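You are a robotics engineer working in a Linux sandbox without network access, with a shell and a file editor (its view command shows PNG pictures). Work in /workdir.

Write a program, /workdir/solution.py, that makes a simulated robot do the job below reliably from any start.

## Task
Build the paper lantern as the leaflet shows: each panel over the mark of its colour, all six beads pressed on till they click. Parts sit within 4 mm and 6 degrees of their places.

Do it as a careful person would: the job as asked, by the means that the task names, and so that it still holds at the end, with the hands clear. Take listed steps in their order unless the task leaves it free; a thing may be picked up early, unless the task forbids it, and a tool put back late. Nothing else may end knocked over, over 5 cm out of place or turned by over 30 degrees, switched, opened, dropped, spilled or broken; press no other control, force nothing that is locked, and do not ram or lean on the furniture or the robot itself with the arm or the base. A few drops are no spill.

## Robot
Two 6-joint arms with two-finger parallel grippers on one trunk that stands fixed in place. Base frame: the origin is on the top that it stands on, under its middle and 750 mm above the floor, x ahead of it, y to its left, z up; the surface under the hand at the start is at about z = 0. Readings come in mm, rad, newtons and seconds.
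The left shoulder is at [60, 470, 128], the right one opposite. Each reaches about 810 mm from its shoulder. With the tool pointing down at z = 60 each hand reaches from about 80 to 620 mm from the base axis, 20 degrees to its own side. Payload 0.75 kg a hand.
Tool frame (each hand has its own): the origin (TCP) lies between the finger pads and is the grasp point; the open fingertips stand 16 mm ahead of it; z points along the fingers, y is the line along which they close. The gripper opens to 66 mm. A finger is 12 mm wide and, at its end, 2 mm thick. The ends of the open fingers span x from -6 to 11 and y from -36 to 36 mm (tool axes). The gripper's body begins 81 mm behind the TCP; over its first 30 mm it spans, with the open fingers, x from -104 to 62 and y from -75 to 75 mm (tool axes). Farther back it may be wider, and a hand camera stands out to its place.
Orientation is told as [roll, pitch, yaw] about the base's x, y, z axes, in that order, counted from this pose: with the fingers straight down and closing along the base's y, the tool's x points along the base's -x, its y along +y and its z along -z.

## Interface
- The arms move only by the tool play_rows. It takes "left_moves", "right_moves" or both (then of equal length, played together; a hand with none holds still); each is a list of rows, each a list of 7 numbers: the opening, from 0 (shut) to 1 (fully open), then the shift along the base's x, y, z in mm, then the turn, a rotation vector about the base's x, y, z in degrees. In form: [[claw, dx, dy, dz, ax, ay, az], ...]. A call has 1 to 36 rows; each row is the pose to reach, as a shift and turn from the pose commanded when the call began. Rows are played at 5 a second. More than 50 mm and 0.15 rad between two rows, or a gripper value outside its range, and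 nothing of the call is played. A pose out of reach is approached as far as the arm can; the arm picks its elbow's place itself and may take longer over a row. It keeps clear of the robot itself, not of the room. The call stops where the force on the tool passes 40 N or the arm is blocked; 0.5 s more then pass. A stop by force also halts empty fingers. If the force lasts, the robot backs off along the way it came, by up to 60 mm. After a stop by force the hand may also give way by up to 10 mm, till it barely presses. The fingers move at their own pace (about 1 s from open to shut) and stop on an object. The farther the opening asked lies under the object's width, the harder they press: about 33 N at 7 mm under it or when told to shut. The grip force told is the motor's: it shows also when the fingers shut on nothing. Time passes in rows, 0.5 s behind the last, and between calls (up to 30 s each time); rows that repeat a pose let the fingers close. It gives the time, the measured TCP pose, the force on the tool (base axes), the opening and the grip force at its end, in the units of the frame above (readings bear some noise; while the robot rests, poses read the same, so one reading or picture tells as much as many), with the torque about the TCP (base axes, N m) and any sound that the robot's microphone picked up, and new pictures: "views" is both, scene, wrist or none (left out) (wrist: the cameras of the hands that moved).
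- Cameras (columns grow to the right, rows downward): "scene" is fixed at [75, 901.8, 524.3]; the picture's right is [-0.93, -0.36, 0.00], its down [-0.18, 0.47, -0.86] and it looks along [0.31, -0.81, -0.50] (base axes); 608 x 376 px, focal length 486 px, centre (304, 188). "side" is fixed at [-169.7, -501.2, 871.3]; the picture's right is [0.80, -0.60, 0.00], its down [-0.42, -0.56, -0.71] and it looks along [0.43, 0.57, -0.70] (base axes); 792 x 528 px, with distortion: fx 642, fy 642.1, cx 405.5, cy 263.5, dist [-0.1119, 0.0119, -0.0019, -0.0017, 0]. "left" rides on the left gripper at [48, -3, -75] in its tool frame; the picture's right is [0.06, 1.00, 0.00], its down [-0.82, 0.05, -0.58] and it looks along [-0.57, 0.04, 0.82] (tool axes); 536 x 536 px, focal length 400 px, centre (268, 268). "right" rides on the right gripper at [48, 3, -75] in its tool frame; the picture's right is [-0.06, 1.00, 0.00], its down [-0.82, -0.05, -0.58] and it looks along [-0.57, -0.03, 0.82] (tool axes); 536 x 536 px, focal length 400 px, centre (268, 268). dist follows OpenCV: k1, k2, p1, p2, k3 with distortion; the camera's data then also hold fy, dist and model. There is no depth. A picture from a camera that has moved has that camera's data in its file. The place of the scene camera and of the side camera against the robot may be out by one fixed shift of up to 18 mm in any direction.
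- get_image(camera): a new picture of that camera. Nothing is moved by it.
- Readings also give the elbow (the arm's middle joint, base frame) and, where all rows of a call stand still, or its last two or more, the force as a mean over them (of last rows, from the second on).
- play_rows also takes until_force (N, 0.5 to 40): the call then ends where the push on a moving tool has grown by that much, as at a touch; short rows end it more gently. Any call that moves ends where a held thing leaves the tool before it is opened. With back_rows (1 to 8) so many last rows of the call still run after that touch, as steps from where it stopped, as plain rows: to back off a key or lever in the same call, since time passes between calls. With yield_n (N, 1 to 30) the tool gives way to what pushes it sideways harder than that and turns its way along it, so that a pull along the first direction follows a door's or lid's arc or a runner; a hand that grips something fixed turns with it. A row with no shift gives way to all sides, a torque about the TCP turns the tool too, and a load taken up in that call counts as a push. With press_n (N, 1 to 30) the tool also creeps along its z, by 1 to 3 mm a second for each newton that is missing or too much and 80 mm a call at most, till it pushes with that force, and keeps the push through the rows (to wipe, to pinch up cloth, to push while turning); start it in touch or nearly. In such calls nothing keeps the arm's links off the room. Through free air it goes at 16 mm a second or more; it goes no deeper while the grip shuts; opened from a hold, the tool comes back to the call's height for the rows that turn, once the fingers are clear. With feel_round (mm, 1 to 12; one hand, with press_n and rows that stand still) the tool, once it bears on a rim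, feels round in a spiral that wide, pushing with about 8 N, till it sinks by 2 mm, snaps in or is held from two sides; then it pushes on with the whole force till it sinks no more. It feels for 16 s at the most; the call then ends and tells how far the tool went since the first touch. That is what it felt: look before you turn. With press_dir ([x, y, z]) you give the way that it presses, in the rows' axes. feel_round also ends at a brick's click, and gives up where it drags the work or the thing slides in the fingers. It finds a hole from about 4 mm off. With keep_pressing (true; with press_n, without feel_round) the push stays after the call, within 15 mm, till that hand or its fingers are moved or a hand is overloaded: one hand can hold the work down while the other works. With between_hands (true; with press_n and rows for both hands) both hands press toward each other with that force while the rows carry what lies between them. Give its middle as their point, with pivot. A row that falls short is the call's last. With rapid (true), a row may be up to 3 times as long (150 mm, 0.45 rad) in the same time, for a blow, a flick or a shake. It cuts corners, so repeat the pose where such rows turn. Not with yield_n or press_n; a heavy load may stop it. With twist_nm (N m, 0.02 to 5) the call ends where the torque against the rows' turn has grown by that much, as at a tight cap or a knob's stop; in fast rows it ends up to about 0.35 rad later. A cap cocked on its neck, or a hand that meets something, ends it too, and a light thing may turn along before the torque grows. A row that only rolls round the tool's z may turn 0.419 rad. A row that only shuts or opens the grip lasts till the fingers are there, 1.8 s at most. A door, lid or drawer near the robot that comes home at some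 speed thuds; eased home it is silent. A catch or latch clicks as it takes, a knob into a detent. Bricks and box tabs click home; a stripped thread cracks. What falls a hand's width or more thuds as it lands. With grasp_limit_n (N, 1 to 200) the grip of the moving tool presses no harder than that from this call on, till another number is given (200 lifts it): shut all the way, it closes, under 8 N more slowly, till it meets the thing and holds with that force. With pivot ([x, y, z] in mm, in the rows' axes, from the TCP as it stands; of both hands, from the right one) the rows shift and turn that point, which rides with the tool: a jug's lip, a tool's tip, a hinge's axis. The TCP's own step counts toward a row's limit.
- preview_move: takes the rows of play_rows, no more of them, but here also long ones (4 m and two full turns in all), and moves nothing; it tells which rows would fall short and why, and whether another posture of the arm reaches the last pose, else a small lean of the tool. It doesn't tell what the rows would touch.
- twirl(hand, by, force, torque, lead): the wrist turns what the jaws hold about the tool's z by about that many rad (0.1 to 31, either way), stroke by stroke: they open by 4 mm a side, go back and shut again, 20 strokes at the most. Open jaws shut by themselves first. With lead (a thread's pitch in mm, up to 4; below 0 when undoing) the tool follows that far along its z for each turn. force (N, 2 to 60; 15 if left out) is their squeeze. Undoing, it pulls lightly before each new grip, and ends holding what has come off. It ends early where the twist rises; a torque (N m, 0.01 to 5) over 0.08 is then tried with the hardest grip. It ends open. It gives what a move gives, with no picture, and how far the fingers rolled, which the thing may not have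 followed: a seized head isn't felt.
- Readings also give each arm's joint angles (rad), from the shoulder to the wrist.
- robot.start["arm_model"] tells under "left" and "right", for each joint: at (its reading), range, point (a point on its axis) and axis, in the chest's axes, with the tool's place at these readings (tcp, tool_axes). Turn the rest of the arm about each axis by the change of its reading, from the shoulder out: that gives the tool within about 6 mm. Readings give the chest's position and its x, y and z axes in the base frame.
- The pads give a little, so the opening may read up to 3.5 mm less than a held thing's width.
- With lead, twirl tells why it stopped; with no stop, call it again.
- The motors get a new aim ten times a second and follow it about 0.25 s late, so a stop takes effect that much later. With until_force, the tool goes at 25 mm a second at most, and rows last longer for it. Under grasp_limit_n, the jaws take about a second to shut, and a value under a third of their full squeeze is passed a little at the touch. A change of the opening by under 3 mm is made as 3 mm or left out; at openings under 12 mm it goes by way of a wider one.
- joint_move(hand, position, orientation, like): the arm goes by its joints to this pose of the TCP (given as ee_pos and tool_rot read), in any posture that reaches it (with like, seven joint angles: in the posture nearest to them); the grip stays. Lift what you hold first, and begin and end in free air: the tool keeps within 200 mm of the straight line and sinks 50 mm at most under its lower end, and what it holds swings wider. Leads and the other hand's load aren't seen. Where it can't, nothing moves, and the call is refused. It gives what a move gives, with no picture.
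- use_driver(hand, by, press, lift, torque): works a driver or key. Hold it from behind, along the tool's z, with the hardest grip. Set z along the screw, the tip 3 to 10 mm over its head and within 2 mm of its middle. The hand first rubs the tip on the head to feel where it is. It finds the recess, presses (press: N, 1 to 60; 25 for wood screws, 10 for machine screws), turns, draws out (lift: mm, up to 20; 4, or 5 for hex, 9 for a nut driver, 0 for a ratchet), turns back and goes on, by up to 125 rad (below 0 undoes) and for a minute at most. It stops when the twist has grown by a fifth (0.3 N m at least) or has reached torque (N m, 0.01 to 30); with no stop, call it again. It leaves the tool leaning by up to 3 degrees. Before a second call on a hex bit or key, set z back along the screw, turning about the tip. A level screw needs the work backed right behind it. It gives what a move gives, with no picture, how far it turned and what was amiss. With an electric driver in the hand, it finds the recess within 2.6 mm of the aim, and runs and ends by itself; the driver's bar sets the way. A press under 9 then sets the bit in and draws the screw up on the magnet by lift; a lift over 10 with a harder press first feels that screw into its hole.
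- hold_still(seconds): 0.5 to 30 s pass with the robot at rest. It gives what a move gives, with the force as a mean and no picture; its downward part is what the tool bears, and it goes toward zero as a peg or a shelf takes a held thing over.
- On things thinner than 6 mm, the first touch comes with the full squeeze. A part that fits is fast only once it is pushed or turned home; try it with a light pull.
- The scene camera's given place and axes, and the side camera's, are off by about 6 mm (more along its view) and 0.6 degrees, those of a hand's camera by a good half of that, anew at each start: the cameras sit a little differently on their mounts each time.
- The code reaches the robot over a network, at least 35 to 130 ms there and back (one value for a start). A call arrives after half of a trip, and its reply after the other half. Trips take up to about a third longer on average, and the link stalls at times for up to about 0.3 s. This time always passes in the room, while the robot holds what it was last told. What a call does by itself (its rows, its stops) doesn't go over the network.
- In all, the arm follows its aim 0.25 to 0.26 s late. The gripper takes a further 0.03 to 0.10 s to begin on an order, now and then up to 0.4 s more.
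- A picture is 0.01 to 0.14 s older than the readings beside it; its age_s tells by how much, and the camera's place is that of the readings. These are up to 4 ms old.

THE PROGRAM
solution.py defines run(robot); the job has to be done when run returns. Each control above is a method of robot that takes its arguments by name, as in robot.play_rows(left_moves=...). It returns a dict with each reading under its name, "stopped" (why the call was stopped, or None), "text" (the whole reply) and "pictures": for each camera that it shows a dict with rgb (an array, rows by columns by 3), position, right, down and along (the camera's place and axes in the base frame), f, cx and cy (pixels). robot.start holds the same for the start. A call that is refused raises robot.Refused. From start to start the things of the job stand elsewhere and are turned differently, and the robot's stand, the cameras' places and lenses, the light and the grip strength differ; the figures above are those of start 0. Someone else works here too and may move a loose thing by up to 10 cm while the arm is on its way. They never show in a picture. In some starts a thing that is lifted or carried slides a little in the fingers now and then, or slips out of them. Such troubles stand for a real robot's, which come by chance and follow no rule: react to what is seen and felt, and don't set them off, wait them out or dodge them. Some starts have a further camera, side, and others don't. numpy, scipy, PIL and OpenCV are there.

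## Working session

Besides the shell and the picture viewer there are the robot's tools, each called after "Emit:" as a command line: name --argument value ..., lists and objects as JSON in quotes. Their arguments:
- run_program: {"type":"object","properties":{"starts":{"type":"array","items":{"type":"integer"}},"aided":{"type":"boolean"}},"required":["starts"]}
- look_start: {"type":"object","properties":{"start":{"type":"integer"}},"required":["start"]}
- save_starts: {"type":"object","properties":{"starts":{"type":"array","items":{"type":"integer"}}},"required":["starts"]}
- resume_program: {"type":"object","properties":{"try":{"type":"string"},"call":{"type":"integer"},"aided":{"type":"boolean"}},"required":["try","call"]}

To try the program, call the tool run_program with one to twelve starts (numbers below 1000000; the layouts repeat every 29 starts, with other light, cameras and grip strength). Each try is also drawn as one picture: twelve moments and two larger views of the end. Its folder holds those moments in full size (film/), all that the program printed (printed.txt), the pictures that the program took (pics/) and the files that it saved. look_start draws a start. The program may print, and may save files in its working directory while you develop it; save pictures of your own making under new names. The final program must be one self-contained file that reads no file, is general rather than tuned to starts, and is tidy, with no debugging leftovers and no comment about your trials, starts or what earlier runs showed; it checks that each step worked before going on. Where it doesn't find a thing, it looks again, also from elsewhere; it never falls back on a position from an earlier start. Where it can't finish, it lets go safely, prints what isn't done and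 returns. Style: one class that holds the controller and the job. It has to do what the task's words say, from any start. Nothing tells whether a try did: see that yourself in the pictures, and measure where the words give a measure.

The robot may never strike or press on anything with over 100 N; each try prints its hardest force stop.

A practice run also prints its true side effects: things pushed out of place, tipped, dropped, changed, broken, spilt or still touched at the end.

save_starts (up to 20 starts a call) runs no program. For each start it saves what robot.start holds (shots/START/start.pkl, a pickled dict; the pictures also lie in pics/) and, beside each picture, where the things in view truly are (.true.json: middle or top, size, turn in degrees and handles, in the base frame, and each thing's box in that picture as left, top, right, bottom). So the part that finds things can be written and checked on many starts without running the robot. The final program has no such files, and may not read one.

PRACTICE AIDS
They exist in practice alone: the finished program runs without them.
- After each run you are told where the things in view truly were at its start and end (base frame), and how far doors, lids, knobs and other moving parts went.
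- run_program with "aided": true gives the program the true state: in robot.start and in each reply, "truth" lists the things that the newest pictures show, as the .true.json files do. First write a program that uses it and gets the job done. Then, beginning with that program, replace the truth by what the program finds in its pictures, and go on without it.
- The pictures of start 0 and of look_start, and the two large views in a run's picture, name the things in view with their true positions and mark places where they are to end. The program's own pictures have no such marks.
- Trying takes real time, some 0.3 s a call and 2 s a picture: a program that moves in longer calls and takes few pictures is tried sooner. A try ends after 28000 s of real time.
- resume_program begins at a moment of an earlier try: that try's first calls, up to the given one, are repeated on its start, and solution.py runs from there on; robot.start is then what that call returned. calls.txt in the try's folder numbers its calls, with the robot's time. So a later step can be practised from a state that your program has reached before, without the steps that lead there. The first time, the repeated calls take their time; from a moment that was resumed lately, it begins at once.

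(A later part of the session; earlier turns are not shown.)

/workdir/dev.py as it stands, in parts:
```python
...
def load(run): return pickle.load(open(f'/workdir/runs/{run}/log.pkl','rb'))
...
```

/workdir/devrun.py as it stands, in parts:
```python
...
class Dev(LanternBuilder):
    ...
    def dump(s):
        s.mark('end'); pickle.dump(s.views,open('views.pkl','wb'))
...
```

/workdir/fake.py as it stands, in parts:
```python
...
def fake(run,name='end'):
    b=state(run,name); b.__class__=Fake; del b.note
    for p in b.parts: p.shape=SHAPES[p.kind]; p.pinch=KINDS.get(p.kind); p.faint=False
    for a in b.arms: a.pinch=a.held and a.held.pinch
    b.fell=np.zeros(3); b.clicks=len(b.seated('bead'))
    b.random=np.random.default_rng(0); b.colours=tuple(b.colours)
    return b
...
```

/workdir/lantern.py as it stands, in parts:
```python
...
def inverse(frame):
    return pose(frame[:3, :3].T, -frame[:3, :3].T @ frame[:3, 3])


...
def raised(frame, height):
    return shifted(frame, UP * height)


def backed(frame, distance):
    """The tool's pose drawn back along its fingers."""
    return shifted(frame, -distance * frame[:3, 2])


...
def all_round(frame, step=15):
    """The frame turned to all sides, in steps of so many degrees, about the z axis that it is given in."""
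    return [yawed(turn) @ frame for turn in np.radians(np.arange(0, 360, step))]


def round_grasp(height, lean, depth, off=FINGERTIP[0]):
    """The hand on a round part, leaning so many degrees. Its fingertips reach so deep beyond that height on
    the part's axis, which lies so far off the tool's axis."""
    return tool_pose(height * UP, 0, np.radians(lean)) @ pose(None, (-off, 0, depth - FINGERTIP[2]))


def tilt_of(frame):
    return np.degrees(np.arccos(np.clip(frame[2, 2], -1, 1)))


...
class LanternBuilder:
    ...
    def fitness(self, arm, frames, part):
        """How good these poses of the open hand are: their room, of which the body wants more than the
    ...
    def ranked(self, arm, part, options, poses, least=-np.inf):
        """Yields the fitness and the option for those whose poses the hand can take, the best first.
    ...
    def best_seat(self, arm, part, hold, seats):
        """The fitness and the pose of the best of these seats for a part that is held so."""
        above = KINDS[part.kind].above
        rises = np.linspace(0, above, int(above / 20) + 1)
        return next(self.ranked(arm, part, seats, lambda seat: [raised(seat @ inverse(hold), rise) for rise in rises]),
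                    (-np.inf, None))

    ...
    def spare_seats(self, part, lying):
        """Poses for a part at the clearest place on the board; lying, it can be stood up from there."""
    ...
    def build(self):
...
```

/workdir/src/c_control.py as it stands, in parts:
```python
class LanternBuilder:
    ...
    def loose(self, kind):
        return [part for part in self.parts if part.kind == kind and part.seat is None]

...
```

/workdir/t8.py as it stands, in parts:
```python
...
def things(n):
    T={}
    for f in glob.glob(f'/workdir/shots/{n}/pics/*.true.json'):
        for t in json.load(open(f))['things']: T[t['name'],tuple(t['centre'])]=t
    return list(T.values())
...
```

```bash
cd /workdir && cat > t75.py <<'EOF'
import sys; n=int(sys.argv[1]); sys.argv=['x']
from t8 import *
class D2(Dry):
    k=0
    def plan(s,arm,part,holds,seats):
        r=super().plan(arm,part,holds,seats)
        if part.kind=='bead': print('  plan',part.frame[:3,3].round(),part.frame[:3,2].round(2),'%.1f'%r[0],'seat',seats and seats[0][:3,3].round(),seats and round(tilt_of(seats[0])))
        return r
    def rearrange(s,p):
        s.k+=1
        if s.k==5: pickle.dump({k:v for k,v in s.__dict__.items() if k not in('robot','troubles')},open('runs/072_start223/dry.pkl','wb')); print([(q.kind,q.frame[:3,3].round()) for q in s.parts if q.kind in('bead','board','cup','base')]); sys.exit()
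        super().rearrange(p)
st=pickle.load(open(f'/workdir/shots/{n}/start.pkl','rb')); b=D2(Record(start=st,Refused=KeyboardInterrupt)); b.things=things(n); b.n=n; b.build()
EOF
timeout 500 python3 -u t75.py 20
```

```text
  plan [276. 344.   8.] [0. 0. 1.] -2.6 seat [325. 120. 160.] 0
  plan [247. 390.   8.] [0. 0. 1.] -2.3 seat [248.  91. 160.] 0
  plan [253. 423.  26.] [-0.43 -0.06 -0.9 ] -inf seat [315. 350.   8.] 0
  plan [253. 423.  26.] [-0.43 -0.06 -0.9 ] -11.0 seat [307. 354.  17.] 90
rearranged bead 154 -> 90 cpu 3
  plan [309. 356.  17.] [ 0.71 -0.71  0.  ] -inf seat [315. 350.   8.] 0
  plan [309. 356.  17.] [ 0.71 -0.71  0.  ] -6.0 seat [307. 354.  17.] 90
rearranged bead 90 -> 90 cpu 4
  plan [309. 356.  17.] [ 0.71 -0.71  0.  ] -inf seat [315. 350.   8.] 0
  plan [309. 356.  17.] [ 0.71 -0.71  0.  ] -6.0 seat [307. 354.  17.] 90
rearranged bead 90 -> 90 cpu 4
  plan [309. 356.  17.] [ 0.71 -0.71  0.  ] -inf seat [315. 350.   8.] 0
  plan [309. 356.  17.] [ 0.71 -0.71  0.  ] -6.0 seat [307. 354.  17.] 90
rearranged bead 90 -> 90 cpu 4
[('base', array([261., 172.,   0.])), ('cup', array([470., 505.,   8.])), ('cup', array([470., 430.,   8.])), ('cup', array([470., 355.,   8.])), ('cup', array([410., 505.,   8.])), ('cup', array([410., 430.,   8.])), ('cup', array([410., 355.,   8.])), ('board', array([340., 430.,   0.])), ('bead', array([315., 558.,   8.])), ('bead', array([309., 356.,  17.])), ('bead', array([325., 120., 160.])), ('bead', array([400., 472.,  26.])), ('bead', array([248.,  91., 160.])), ('bead', array([197., 491.,  26.]))]
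```

```bash
cd /workdir && cat > t76.py <<'EOF'
from fake import *
b=fake('072_start223','dry'); p=min(b.loose('bead'),key=lambda p:np.linalg.norm(p.frame[:2,3]-(309,356))); a=b.left
seats=b.spare_seats(p,False)
def approach(grasp):
    frames = [backed(p.frame @ grasp, back) for back in (0, 20, 50)]
    return frames + [raised(frames[-1], 50)]
for lean in range(-70,71,10):
    G=list(b.ranked(a,p,all_round(round_grasp(9,lean,3.5)),approach))[:3]
    print(lean,[(round(s,1),round(180-tilt_of(p.frame@g)),round(b.best_seat(a,p,inverse(g),seats)[0],1)) for s,g in G])
again=round_grasp(9,50,4)
for s in b.spare_seats(p,True)[::24]: print(s[:3,2].round(2),b.fitness(a,[backed(s@again,k) for k in (0,50)],p)[0],b.fitness(a,[backed(s@again,k) for k in (0,20,50)]+[raised(backed(s@again,50),50)],p)[0])
EOF
python3 t76.py
```

```text
-70 []
-60 []
-50 []
-40 []
-30 []
-20 []
-10 []
0 []
10 []
20 []
30 []
40 []
50 []
60 []
70 []
[ 0.87 -0.5   0.  ] -2.49443350501402 -2.5336886501093536
[ 0.97 -0.26  0.  ] -2.6417943166467546 -2.6544859776388305
[ 0.71 -0.71  0.  ] -3.410090250667973 -inf
[0.97 0.26 0.  ] -3.501022863626335 -3.5460057672518293
[0.26 0.97 0.  ] -3.879436693868633 -3.963081100416537
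[0. 1. 0.] -4.08833876953406 -4.1791907813095674
```

```bash
cd /workdir && ls && wc -l src/*.py
```

```text
__pycache__
aimerr.py
build.py
cal1.py
cal2.py
cal3.py
dev.py
devrun.py
e1.py
e30.py
e31.py
e32.py
e33.py
e34.py
e35.py
e36.py
e37.py
e38.py
e39.py
e40.py
e41.py
e42.py
e43.py
e44.py
e45.py
e46.py
e47.py
e48.py
e49.py
e50.py
e51.py
e52.py
e53.py
e54.py
e55.py
e56.py
e57.py
ed.py
fake.py
lantern.py
lg.sh
o1.txt
o17.txt
o2.txt
o20.txt
o4.txt
pics
runs
shots
solution.py
src
src_v1
src_v12
src_v2
src_v3
src_v4
src_v5
src_v6
src_v7
start0
surveys.pkl
t1.py
t10.py
t11.py
t2.py
t20.py
t21.py
t22.py
t23.py
t24.py
t25.py
t26.py
t27.py
t28.py
t29.py
t3.py
t30.py
t31.py
t32.py
t33.py
t34.py
t35.py
t36.py
t37.py
t38.py
t39.py
t4.py
t40.py
t41.py
t42.py
t43.py
t44.py
t45.py
t46.py
t47.py
t48.py
t49.py
t5.py
t50.py
t51.py
t52.py
t53.py
t54.py
t55.py
t56.py
t57.py
t58.py
t59.py
t6.py
t60.py
t61.py
t62.py
t63.py
t64.py
t65.py
t66.py
t67.py
t7.py
t70.py
t71.py
t72.py
t73.py
t74.py
t75.py
t76.py
t8.py
t9.py
tr.py
unused.py
v
wrapper.py
   256 src/a_head.py
   475 src/b_vision.py
   554 src/c_control.py
   204 src/d_find.py
   310 src/e_hand.py
   319 src/f_job.py
     4 src/z_tail.py
  2122 total
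```

```bash
cd /workdir && cat src/e_hand.py
```

```text
    # ------------------------------------------------------------ choosing grasps

    def fitness(self, arm, frames, part):
        """How good these poses of the open hand are: their room, of which the body wants more than the
        fingertips, less a little for a twisted wrist. Also gives their postures, the last first."""
        room, path, spread = np.inf, [None], part.pinch.spread
        for frame in frames:
            q = self.posture(arm, frame, path[-1]) if frame[2, 2] < -0.2 else None
            if q is None:
                return -np.inf, None
            balls = self.balls(arm, q, spread, False)
            room = np.minimum(room, np.minimum(self.room(arm, balls, (part,)), self.leeway(balls)))
            if room.min() < 1:
                return -np.inf, None
            path.append(q)
        room -= np.r_[np.clip(-hand_balls(round(spread))[:, 2] / 10, 0, 8), np.full(8, 8)]
        return -3 * np.log(np.exp(-room / 3).sum() + 0.02) - abs(q[3]) - abs(q[5]), path[:0:-1]

    def ranked(self, arm, part, options, poses, least=-np.inf):
        """Yields the fitness and the option for those whose poses the hand can take, the best first.

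        Those that the robot only just allows come last."""
        rated = sorted(((*self.fitness(arm, poses(option), part), option) for option in options),
                       key=lambda item: -item[0])
        tight = []
        for score, path, option in rated:
            if score > least and self.allowed(arm, path, part.pinch.spread, 2):
                if self.allowed(arm, path, part.pinch.spread, 8):
                    yield score, option
                else:
                    tight.append((score + POOR, option))
        yield from tight

    def best_seat(self, arm, part, hold, seats):
        """The fitness and the pose of the best of these seats for a part that is held so."""
        above = KINDS[part.kind].above
        rises = np.linspace(0, above, int(above / 20) + 1)
        return next(self.ranked(arm, part, seats, lambda seat: [raised(seat @ inverse(hold), rise) for rise in rises]),
                    (-np.inf, None))

    def plan(self, arm, part, holds, seats):
        """The fitness and the pose, in the part's frame, of the best grasp that fits one of the seats.

        holds are pairs of a cost and the grasps that have it."""
        def approach(grasp):
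            frames = [backed(part.frame @ grasp, back) for back in (0, 20, 50)]
            return frames + [raised(frames[-1], 50)]

        best_score, best = -np.inf, None
        for cost, grasps in sorted(holds, key=lambda item: item[0]):
            if 8 - cost < best_score:
                break
            grasps = self.ranked(arm, part, grasps, approach, best_score + cost)
            for score, grasp in itertools.islice(grasps, 3):
                if score - cost < best_score:
                    break
                if seats is not None:
                    score = min(score, self.best_seat(arm, part, inverse(grasp), seats)[0])
                if score - cost > best_score:
                    best_score, best = score - cost, grasp
        return best_score, best

    # ------------------------------------------------------------ taking and placing

    def take(self, arm, part, grasp, hover, lift):
        """Looks at the part once more, grips it and lifts it."""
        if grasp is None:
            raise RuntimeError(f"no room to take the {part.kind}")
        arm.claw = part.pinch.spread / OPENING
        over = backed(part.frame @ grasp, hover)
        path = self.route(arm, over)
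        if path is None:
            self.go(arm, raised(over, 50))
        self.travel(arm, path or self.line(arm, over))
        views = [self.look(arm)]
        fit = self.locate(part, views, (0.02, 0.02, 0.01, 6, 6, 0.5))
        if not self.is_shown(part, views, fit):
            self.decoys.append(part.frame[:3, 3])
            raise RuntimeError(f"the {part.kind} is not where it was")
        part.frame = part.origin = fit.frame
        self.close_on(arm, part, part.frame @ grasp)
        self.slide(arm, raised(self.tool(arm), lift), step=10.0)

    def close_on(self, arm, part, tool):
        """Brings the open fingers around a part and grips it."""
        self.settle(arm, backed(tool, 16), tool[:3, 2], within=1.1)
        self.slide(arm, tool, step=3.0, touching=True)
        arrived = not self.reply["stopped"] and apart(self.tool(arm), tool) < part.pinch.play
        if not arrived or abs(self.grip(arm, 0) + 1.5 - part.pinch.width) > min(4.5, part.pinch.width / 2):
            self.grip(arm, part.pinch.spread)
            self.slide(arm, backed(tool, 45))
            raise RuntimeError(f"the fingers missed the {part.kind}")
        miss = apply(inverse(tool), self.tool(arm)[:3, 3])
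        arm.held, arm.pinch, arm.hold = part, part.pinch, shifted(inverse(tool) @ part.frame, -miss * (1, 0, 1))

    def check_hold(self, arm, views):
        """Measures how the part sits in the fingers, between which it may have turned or slid down."""
        part, first, fits = arm.held, arm.held.frame, []
        for sunk, again in itertools.product((0, 7, 14, 21), (False, True)):
            part.frame = fits[-1].frame if again else raised(first, -sunk)
            fits.append(self.locate(part, views, (0.03, 0.06, 0.03, 4, 1, 4), backed(self.tool(arm), -12)))
            if fits[-1].share > 0.42:
                break
        part.frame = max(fits, key=lambda fit: fit.good * (1 - apart(fit.frame, first) / 100)).frame
        arm.hold = inverse(self.tool(arm)) @ part.frame

    def register(self, view, least):
        """How far the lantern lies in this view from where it is thought to be; None if too little of it fits."""
        landmark, slack = (self.seated("roof") or [self.base])[0], (1e-4, 1e-4, 0.01, 3, 3, 0.7)
        pixels = view["f"] / apart(view["cam"], landmark.frame)
        fit = self.fit(landmark, [view], None, (max(4 * pixels, 5), max(2 * pixels, 3), 3, 2), slack)
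        if fit.share < 0.35:
            fit = max(fit, self.locate(landmark, [view], slack), key=lambda fit: fit.good)
        if fit.looked > 35 and fit.share < least:
            return None
        return fit.frame @ inverse(landmark.frame) if fit.good > 20 else np.eye(4)

    def aligned(self, views):
        """Those views that show the lantern, with their cameras placed by it."""
        shifts = [self.register(view, 0.18) for view in views]
        return [{**view, "cam": inverse(shift) @ view["cam"]}
                for view, shift in zip(views, shifts) if shift is not None]

    def aim(self, arm, *looks):
        """Measures where the lantern and the held part are, with these looks of the other hand too."""
        target = raised(arm.held.frame, -70 if arm.held is self.roof else 0)[:3, 3]
        others, own = self.see(self.other(arm), target, *looks), self.look(arm)
        shift = self.register(own, 0.28)
        if shift is None:
            self.doubted = True
            raise RuntimeError("the lantern is not where it was")
        self.move_lantern(shift @ self.base.frame)
        self.check_hold(arm, [own] + self.aligned(others))

    def lower(self, arm, seat):
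        """Lowers what is held to its seat; False if it catches."""
        tool, engage = seat @ inverse(arm.hold), KINDS[arm.held.kind].engage
        self.settle(arm, raised(tool, engage + 4), -UP, arm.hold[:3, 3], within=0.8)
        for height in sorted({max(engage - 8, -1.5), -1.5}, reverse=True):
            moved = self.slide(arm, raised(tool, height), step=5.0, touching=True)
            if not moved or arm.held.frame[2, 3] - seat[2, 3] > max(height, 0) + 4:
                self.slide(arm, raised(tool, engage + 15))
                return False
        return True

    def put(self, arm, seats, *looks):
        """Sets what is held on the best of these seats on the base, and gives that seat.

        Where it catches, it is tried a little to each side."""
        part, kind = arm.held, KINDS[arm.held.kind]
        seat = self.best_seat(arm, part, arm.hold, self.on_base(seats))[1]
        if seat is None:
            raise RuntimeError(f"no room to place the {part.kind}")
        self.go(arm, raised(seat @ inverse(arm.hold), kind.above))
        if kind.above > kind.engage + 40:
            self.slide(arm, raised(seat @ inverse(arm.hold), kind.engage + 25))
        seat = inverse(self.base.frame) @ seat
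        for attempt in range(6):
            self.aim(arm, *looks)
            if self.lower(arm, shifted(self.base.frame @ seat, 1.2 * (attempt > 0) * level(0.8 * np.pi * attempt))):
                return seat
        self.slide(arm, raised(self.base.frame @ seat @ inverse(arm.hold), kind.above))
        raise RuntimeError(f"the {part.kind} does not go on")

    def push(self, arm, force, width=None):
        """Presses down with the fingertips with this force, sets the fingers to the width if given, and lets up."""
        tool, jacobian, _ = self.chain(arm, arm.q + arm.offsets)
        jacobian = lever(apply(tool, FINGERTIP), tool[:3, 3]) @ jacobian
        torque = jacobian[3:].T @ (0.04 * level(self.bearing(arm, tool[:3, 3])) - UP)
        rest = arm.q + arm.sag
        self.send(arm, [rest + torque * force * share / STIFFNESS + np.sign(torque.round()) * BAND * min(1, 3 * share)
                        for share in (0.2, 0.4, 0.6, 0.8, 1, 1, 1)])
        if width:
            self.grip(arm, width)
        self.send(arm, self.swing(arm, arm.command, rest, 10.0) + [rest])
        arm.lead = np.zeros(6)

    def release(self, arm, way):
        """Opens the fingers and draws them off what they held."""
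        tool, arm.held = self.tool(arm), None
        if arm.opening < arm.pinch.spread - 3:
            self.grip(arm, arm.pinch.spread)
        self.slide(arm, shifted(tool, way), step=12.0)

    def leave(self, arm, seat):
        """Lets go of a part that is on its seat."""
        part = arm.held
        part.seat, part.frame = seat, self.base.frame @ seat
        if part.kind == "bead":
            self.let_bead_go(arm)
        self.release(arm, max(55, KINDS[part.kind].above) * UP)
        self.verify(arm, part)

    def let_bead_go(self, arm):
        """Opens the fingers while they press down, until the bead stays behind when they rise."""
        bead, arm.held = arm.held, None
        for _ in range(4):
            self.push(arm, 12, 24)
            self.grip(arm, 30)
            tool, search = self.tool(arm), ((16, 10, 6, 3, 2), (0.01, 0.01, 0.01, 4, 4, 0.3))
            frame = self.fit(bead, [self.look(arm)], None, *search).frame
            self.slide(arm, raised(tool, 12), step=5.0)
            view = self.look(arm)
            stayed, came = (self.fit(bead, [view], shift @ frame, *search).share
                            for shift in (np.eye(4), self.tool(arm) @ inverse(tool)))
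            if stayed > came:
                return
            self.slide(arm, tool, step=5.0, touching=True)
            self.grip(arm, 0)
        self.push(arm, 20, 40)

    def verify(self, arm, part):
        """Looks whether a part is on its seat, if need be from two more sides."""
        views = [self.look(arm)]
        for looks in ((), ((220, -45, 35), (220, 45, 35))):
            views += self.aligned(self.see(arm, apply(part.frame, SHAPES[part.kind][-1][:, 2].max() * UP), *looks))
            fit = self.locate(part, views, (0.02, 0.02, 0.02, 3, 3, 2))
            if fit.share > 0.3 and apart(fit.frame, part.frame) < 5:
                return
        self.lose(part)
        raise RuntimeError(f"the {part.kind} is not on its seat")

    # ------------------------------------------------------------ parts that lie awkwardly

    def spare_seats(self, part, lying):
        """Poses for a part at the clearest place on the board; lying, it can be stood up from there."""
        places = apply(self.board.frame, list(itertools.product(range(-125, 126, 25), range(-80, 81, 20), [BOARD_TOP])))
        room = np.min([distance(other.shape, other.frame, places + 12 * UP) for other in self.parts
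                       if other is not part and other is not self.board], 0)
        reach = np.linalg.norm(places[:, :2] - self.shoulder(self.left)[:2], axis=1)
        place, kind = places[np.argmax(np.minimum(room, 70) - np.abs(reach - 320) / 6)], KINDS[part.kind]
        if not lying:
            return [yawed(turn, place) for turn in ALL_ROUND]
        tipped = pose(rotation((0, np.pi / 2, 0)), (-kind.middle, 0, kind.width / 2))
        again = round_grasp(kind.middle, 50, -1 if part.kind == "post" else 4)
        seats = [seat for seat in (yawed(turn, place) @ tipped for turn in ALL_ROUND)
                 if self.room(self.left, placed_balls(SKINS[part.kind], seat), (part, self.board)).min() > 4]
        seats = self.ranked(self.left, part, seats, lambda seat: [backed(seat @ again, back) for back in (0, 50)])
        return [seat @ yawed(roll) for _, seat in itertools.islice(seats, 6) for roll in ALL_ROUND]

    def set_down(self, arm, seats):
        """Puts what is held down in one of these poses and lets go; a little higher if the fingers want room."""
        part = arm.held
        for lift in (0, 2, 4, 7):
            seat = self.best_seat(arm, part, arm.hold, [raised(seat, lift) for seat in seats])[1]
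            if seat is not None:
                break
        else:
            raise RuntimeError(f"no room to set the {part.kind} down")
        self.go(arm, raised(seat @ inverse(arm.hold), 35))
        self.check_hold(arm, [self.look(arm)])
        tool = seat @ inverse(arm.hold)
        self.settle(arm, raised(tool, 10), -UP, within=2.5)
        self.slide(arm, raised(tool, -2), step=4.0, touching=True)
        part.frame = raised(seat, -lift)
        self.release(arm, -45 * tool[:3, 2])

    def put_back(self, arm):
        """Sets what is held down where it was taken from or at a clear place on the board."""
        part, seats = arm.held, [arm.held.origin]
        if self.board and part is not self.roof:
            lean = pose(rotation((0, 1.0 * (part.kind in ("post", "panel")), 0)))
            seats += [seat @ lean for seat in self.spare_seats(part, False)]
        self.set_down(arm, seats)

    def rearrange(self, part):
        """Moves a part to a clear place: upright if it can stand and be stood up at once, else lying."""
        middle, depth = KINDS[part.kind].middle, 10 if part.kind == "candle" else 3.5
        across = [(abs(lean) / 20, all_round(round_grasp(middle, lean, depth))) for lean in range(-130, 131, 10)]
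        ways = [(across, True)] if part.kind == "post" else [(across, False), (across, True)]
        if part.kind == "bead":
            as_upright = inverse(part.frame) @ pose(None, apply(part.frame, middle * UP) - middle * UP)
            anyhow = [(abs(lean) / 20 + cost,
                       [as_upright @ grasp for grasp in all_round(round_grasp(middle, lean, depth, off), 5)])
                      for lean in range(-50, 51, 10) for off in (FINGERTIP[0], 0)
                      for cost, depth in ((1, 3), (3, 1.5), (7, -0.5), (14, -2.5))]
            ways += [(anyhow, lying) for lying in (False, True) if lying or tilt_of(part.frame) < 25]
        plans = []
        for holds, lying in ways:
            if all(plan[0] < POOR for plan in plans):
                seats = self.spare_seats(part, lying)
                plans.append((*self.plan(self.left, part, holds, seats), seats))
        _, grasp, seats = max(plans, key=lambda plan: plan[0])
        self.take(self.left, part, grasp, 45, 35)
        self.set_down(self.left, seats)

    def take_upright(self, part, holds, seats, hover):
        """Takes a bead or the candle for one of the seats, after rearranging it if need be."""
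        for _ in range(5):
            if not self.identify(part):
                raise RuntimeError(f"the {part.kind} is not where it was")
            score, grasp = self.plan(self.left, part, holds, seats) if tilt_of(part.frame) < 25 else (-np.inf, None)
            if score > POOR or (grasp is not None and self.failures % 2):
                return self.take(self.left, part, grasp, hover, 35)
            self.rearrange(part)
        raise RuntimeError(f"the {part.kind} does not stand up")

    def take_fallen_post(self, post, seats):
        """Takes a lying post slantwise and with the fingertips well down, after turning it round if need be."""
        for survey in (self.survey_board, self.survey_roof, self.survey_panels):
            survey()
        holds = [(16 - depth + (lean - height) / 20, all_round(round_grasp(height, lean, depth, 0)))
                 for lean in (30, 45, 60, 72) for depth in (10, 6, 3, 1, -1) for height in (130, 105)]
        for _ in range(2):
            grasp = self.plan(self.left, post, holds, seats)[1]
            if grasp is not None:
                return self.take(self.left, post, backed(grasp, -2), 60, 45)
            self.rearrange(post)
        raise RuntimeError("no room to take the post")
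```

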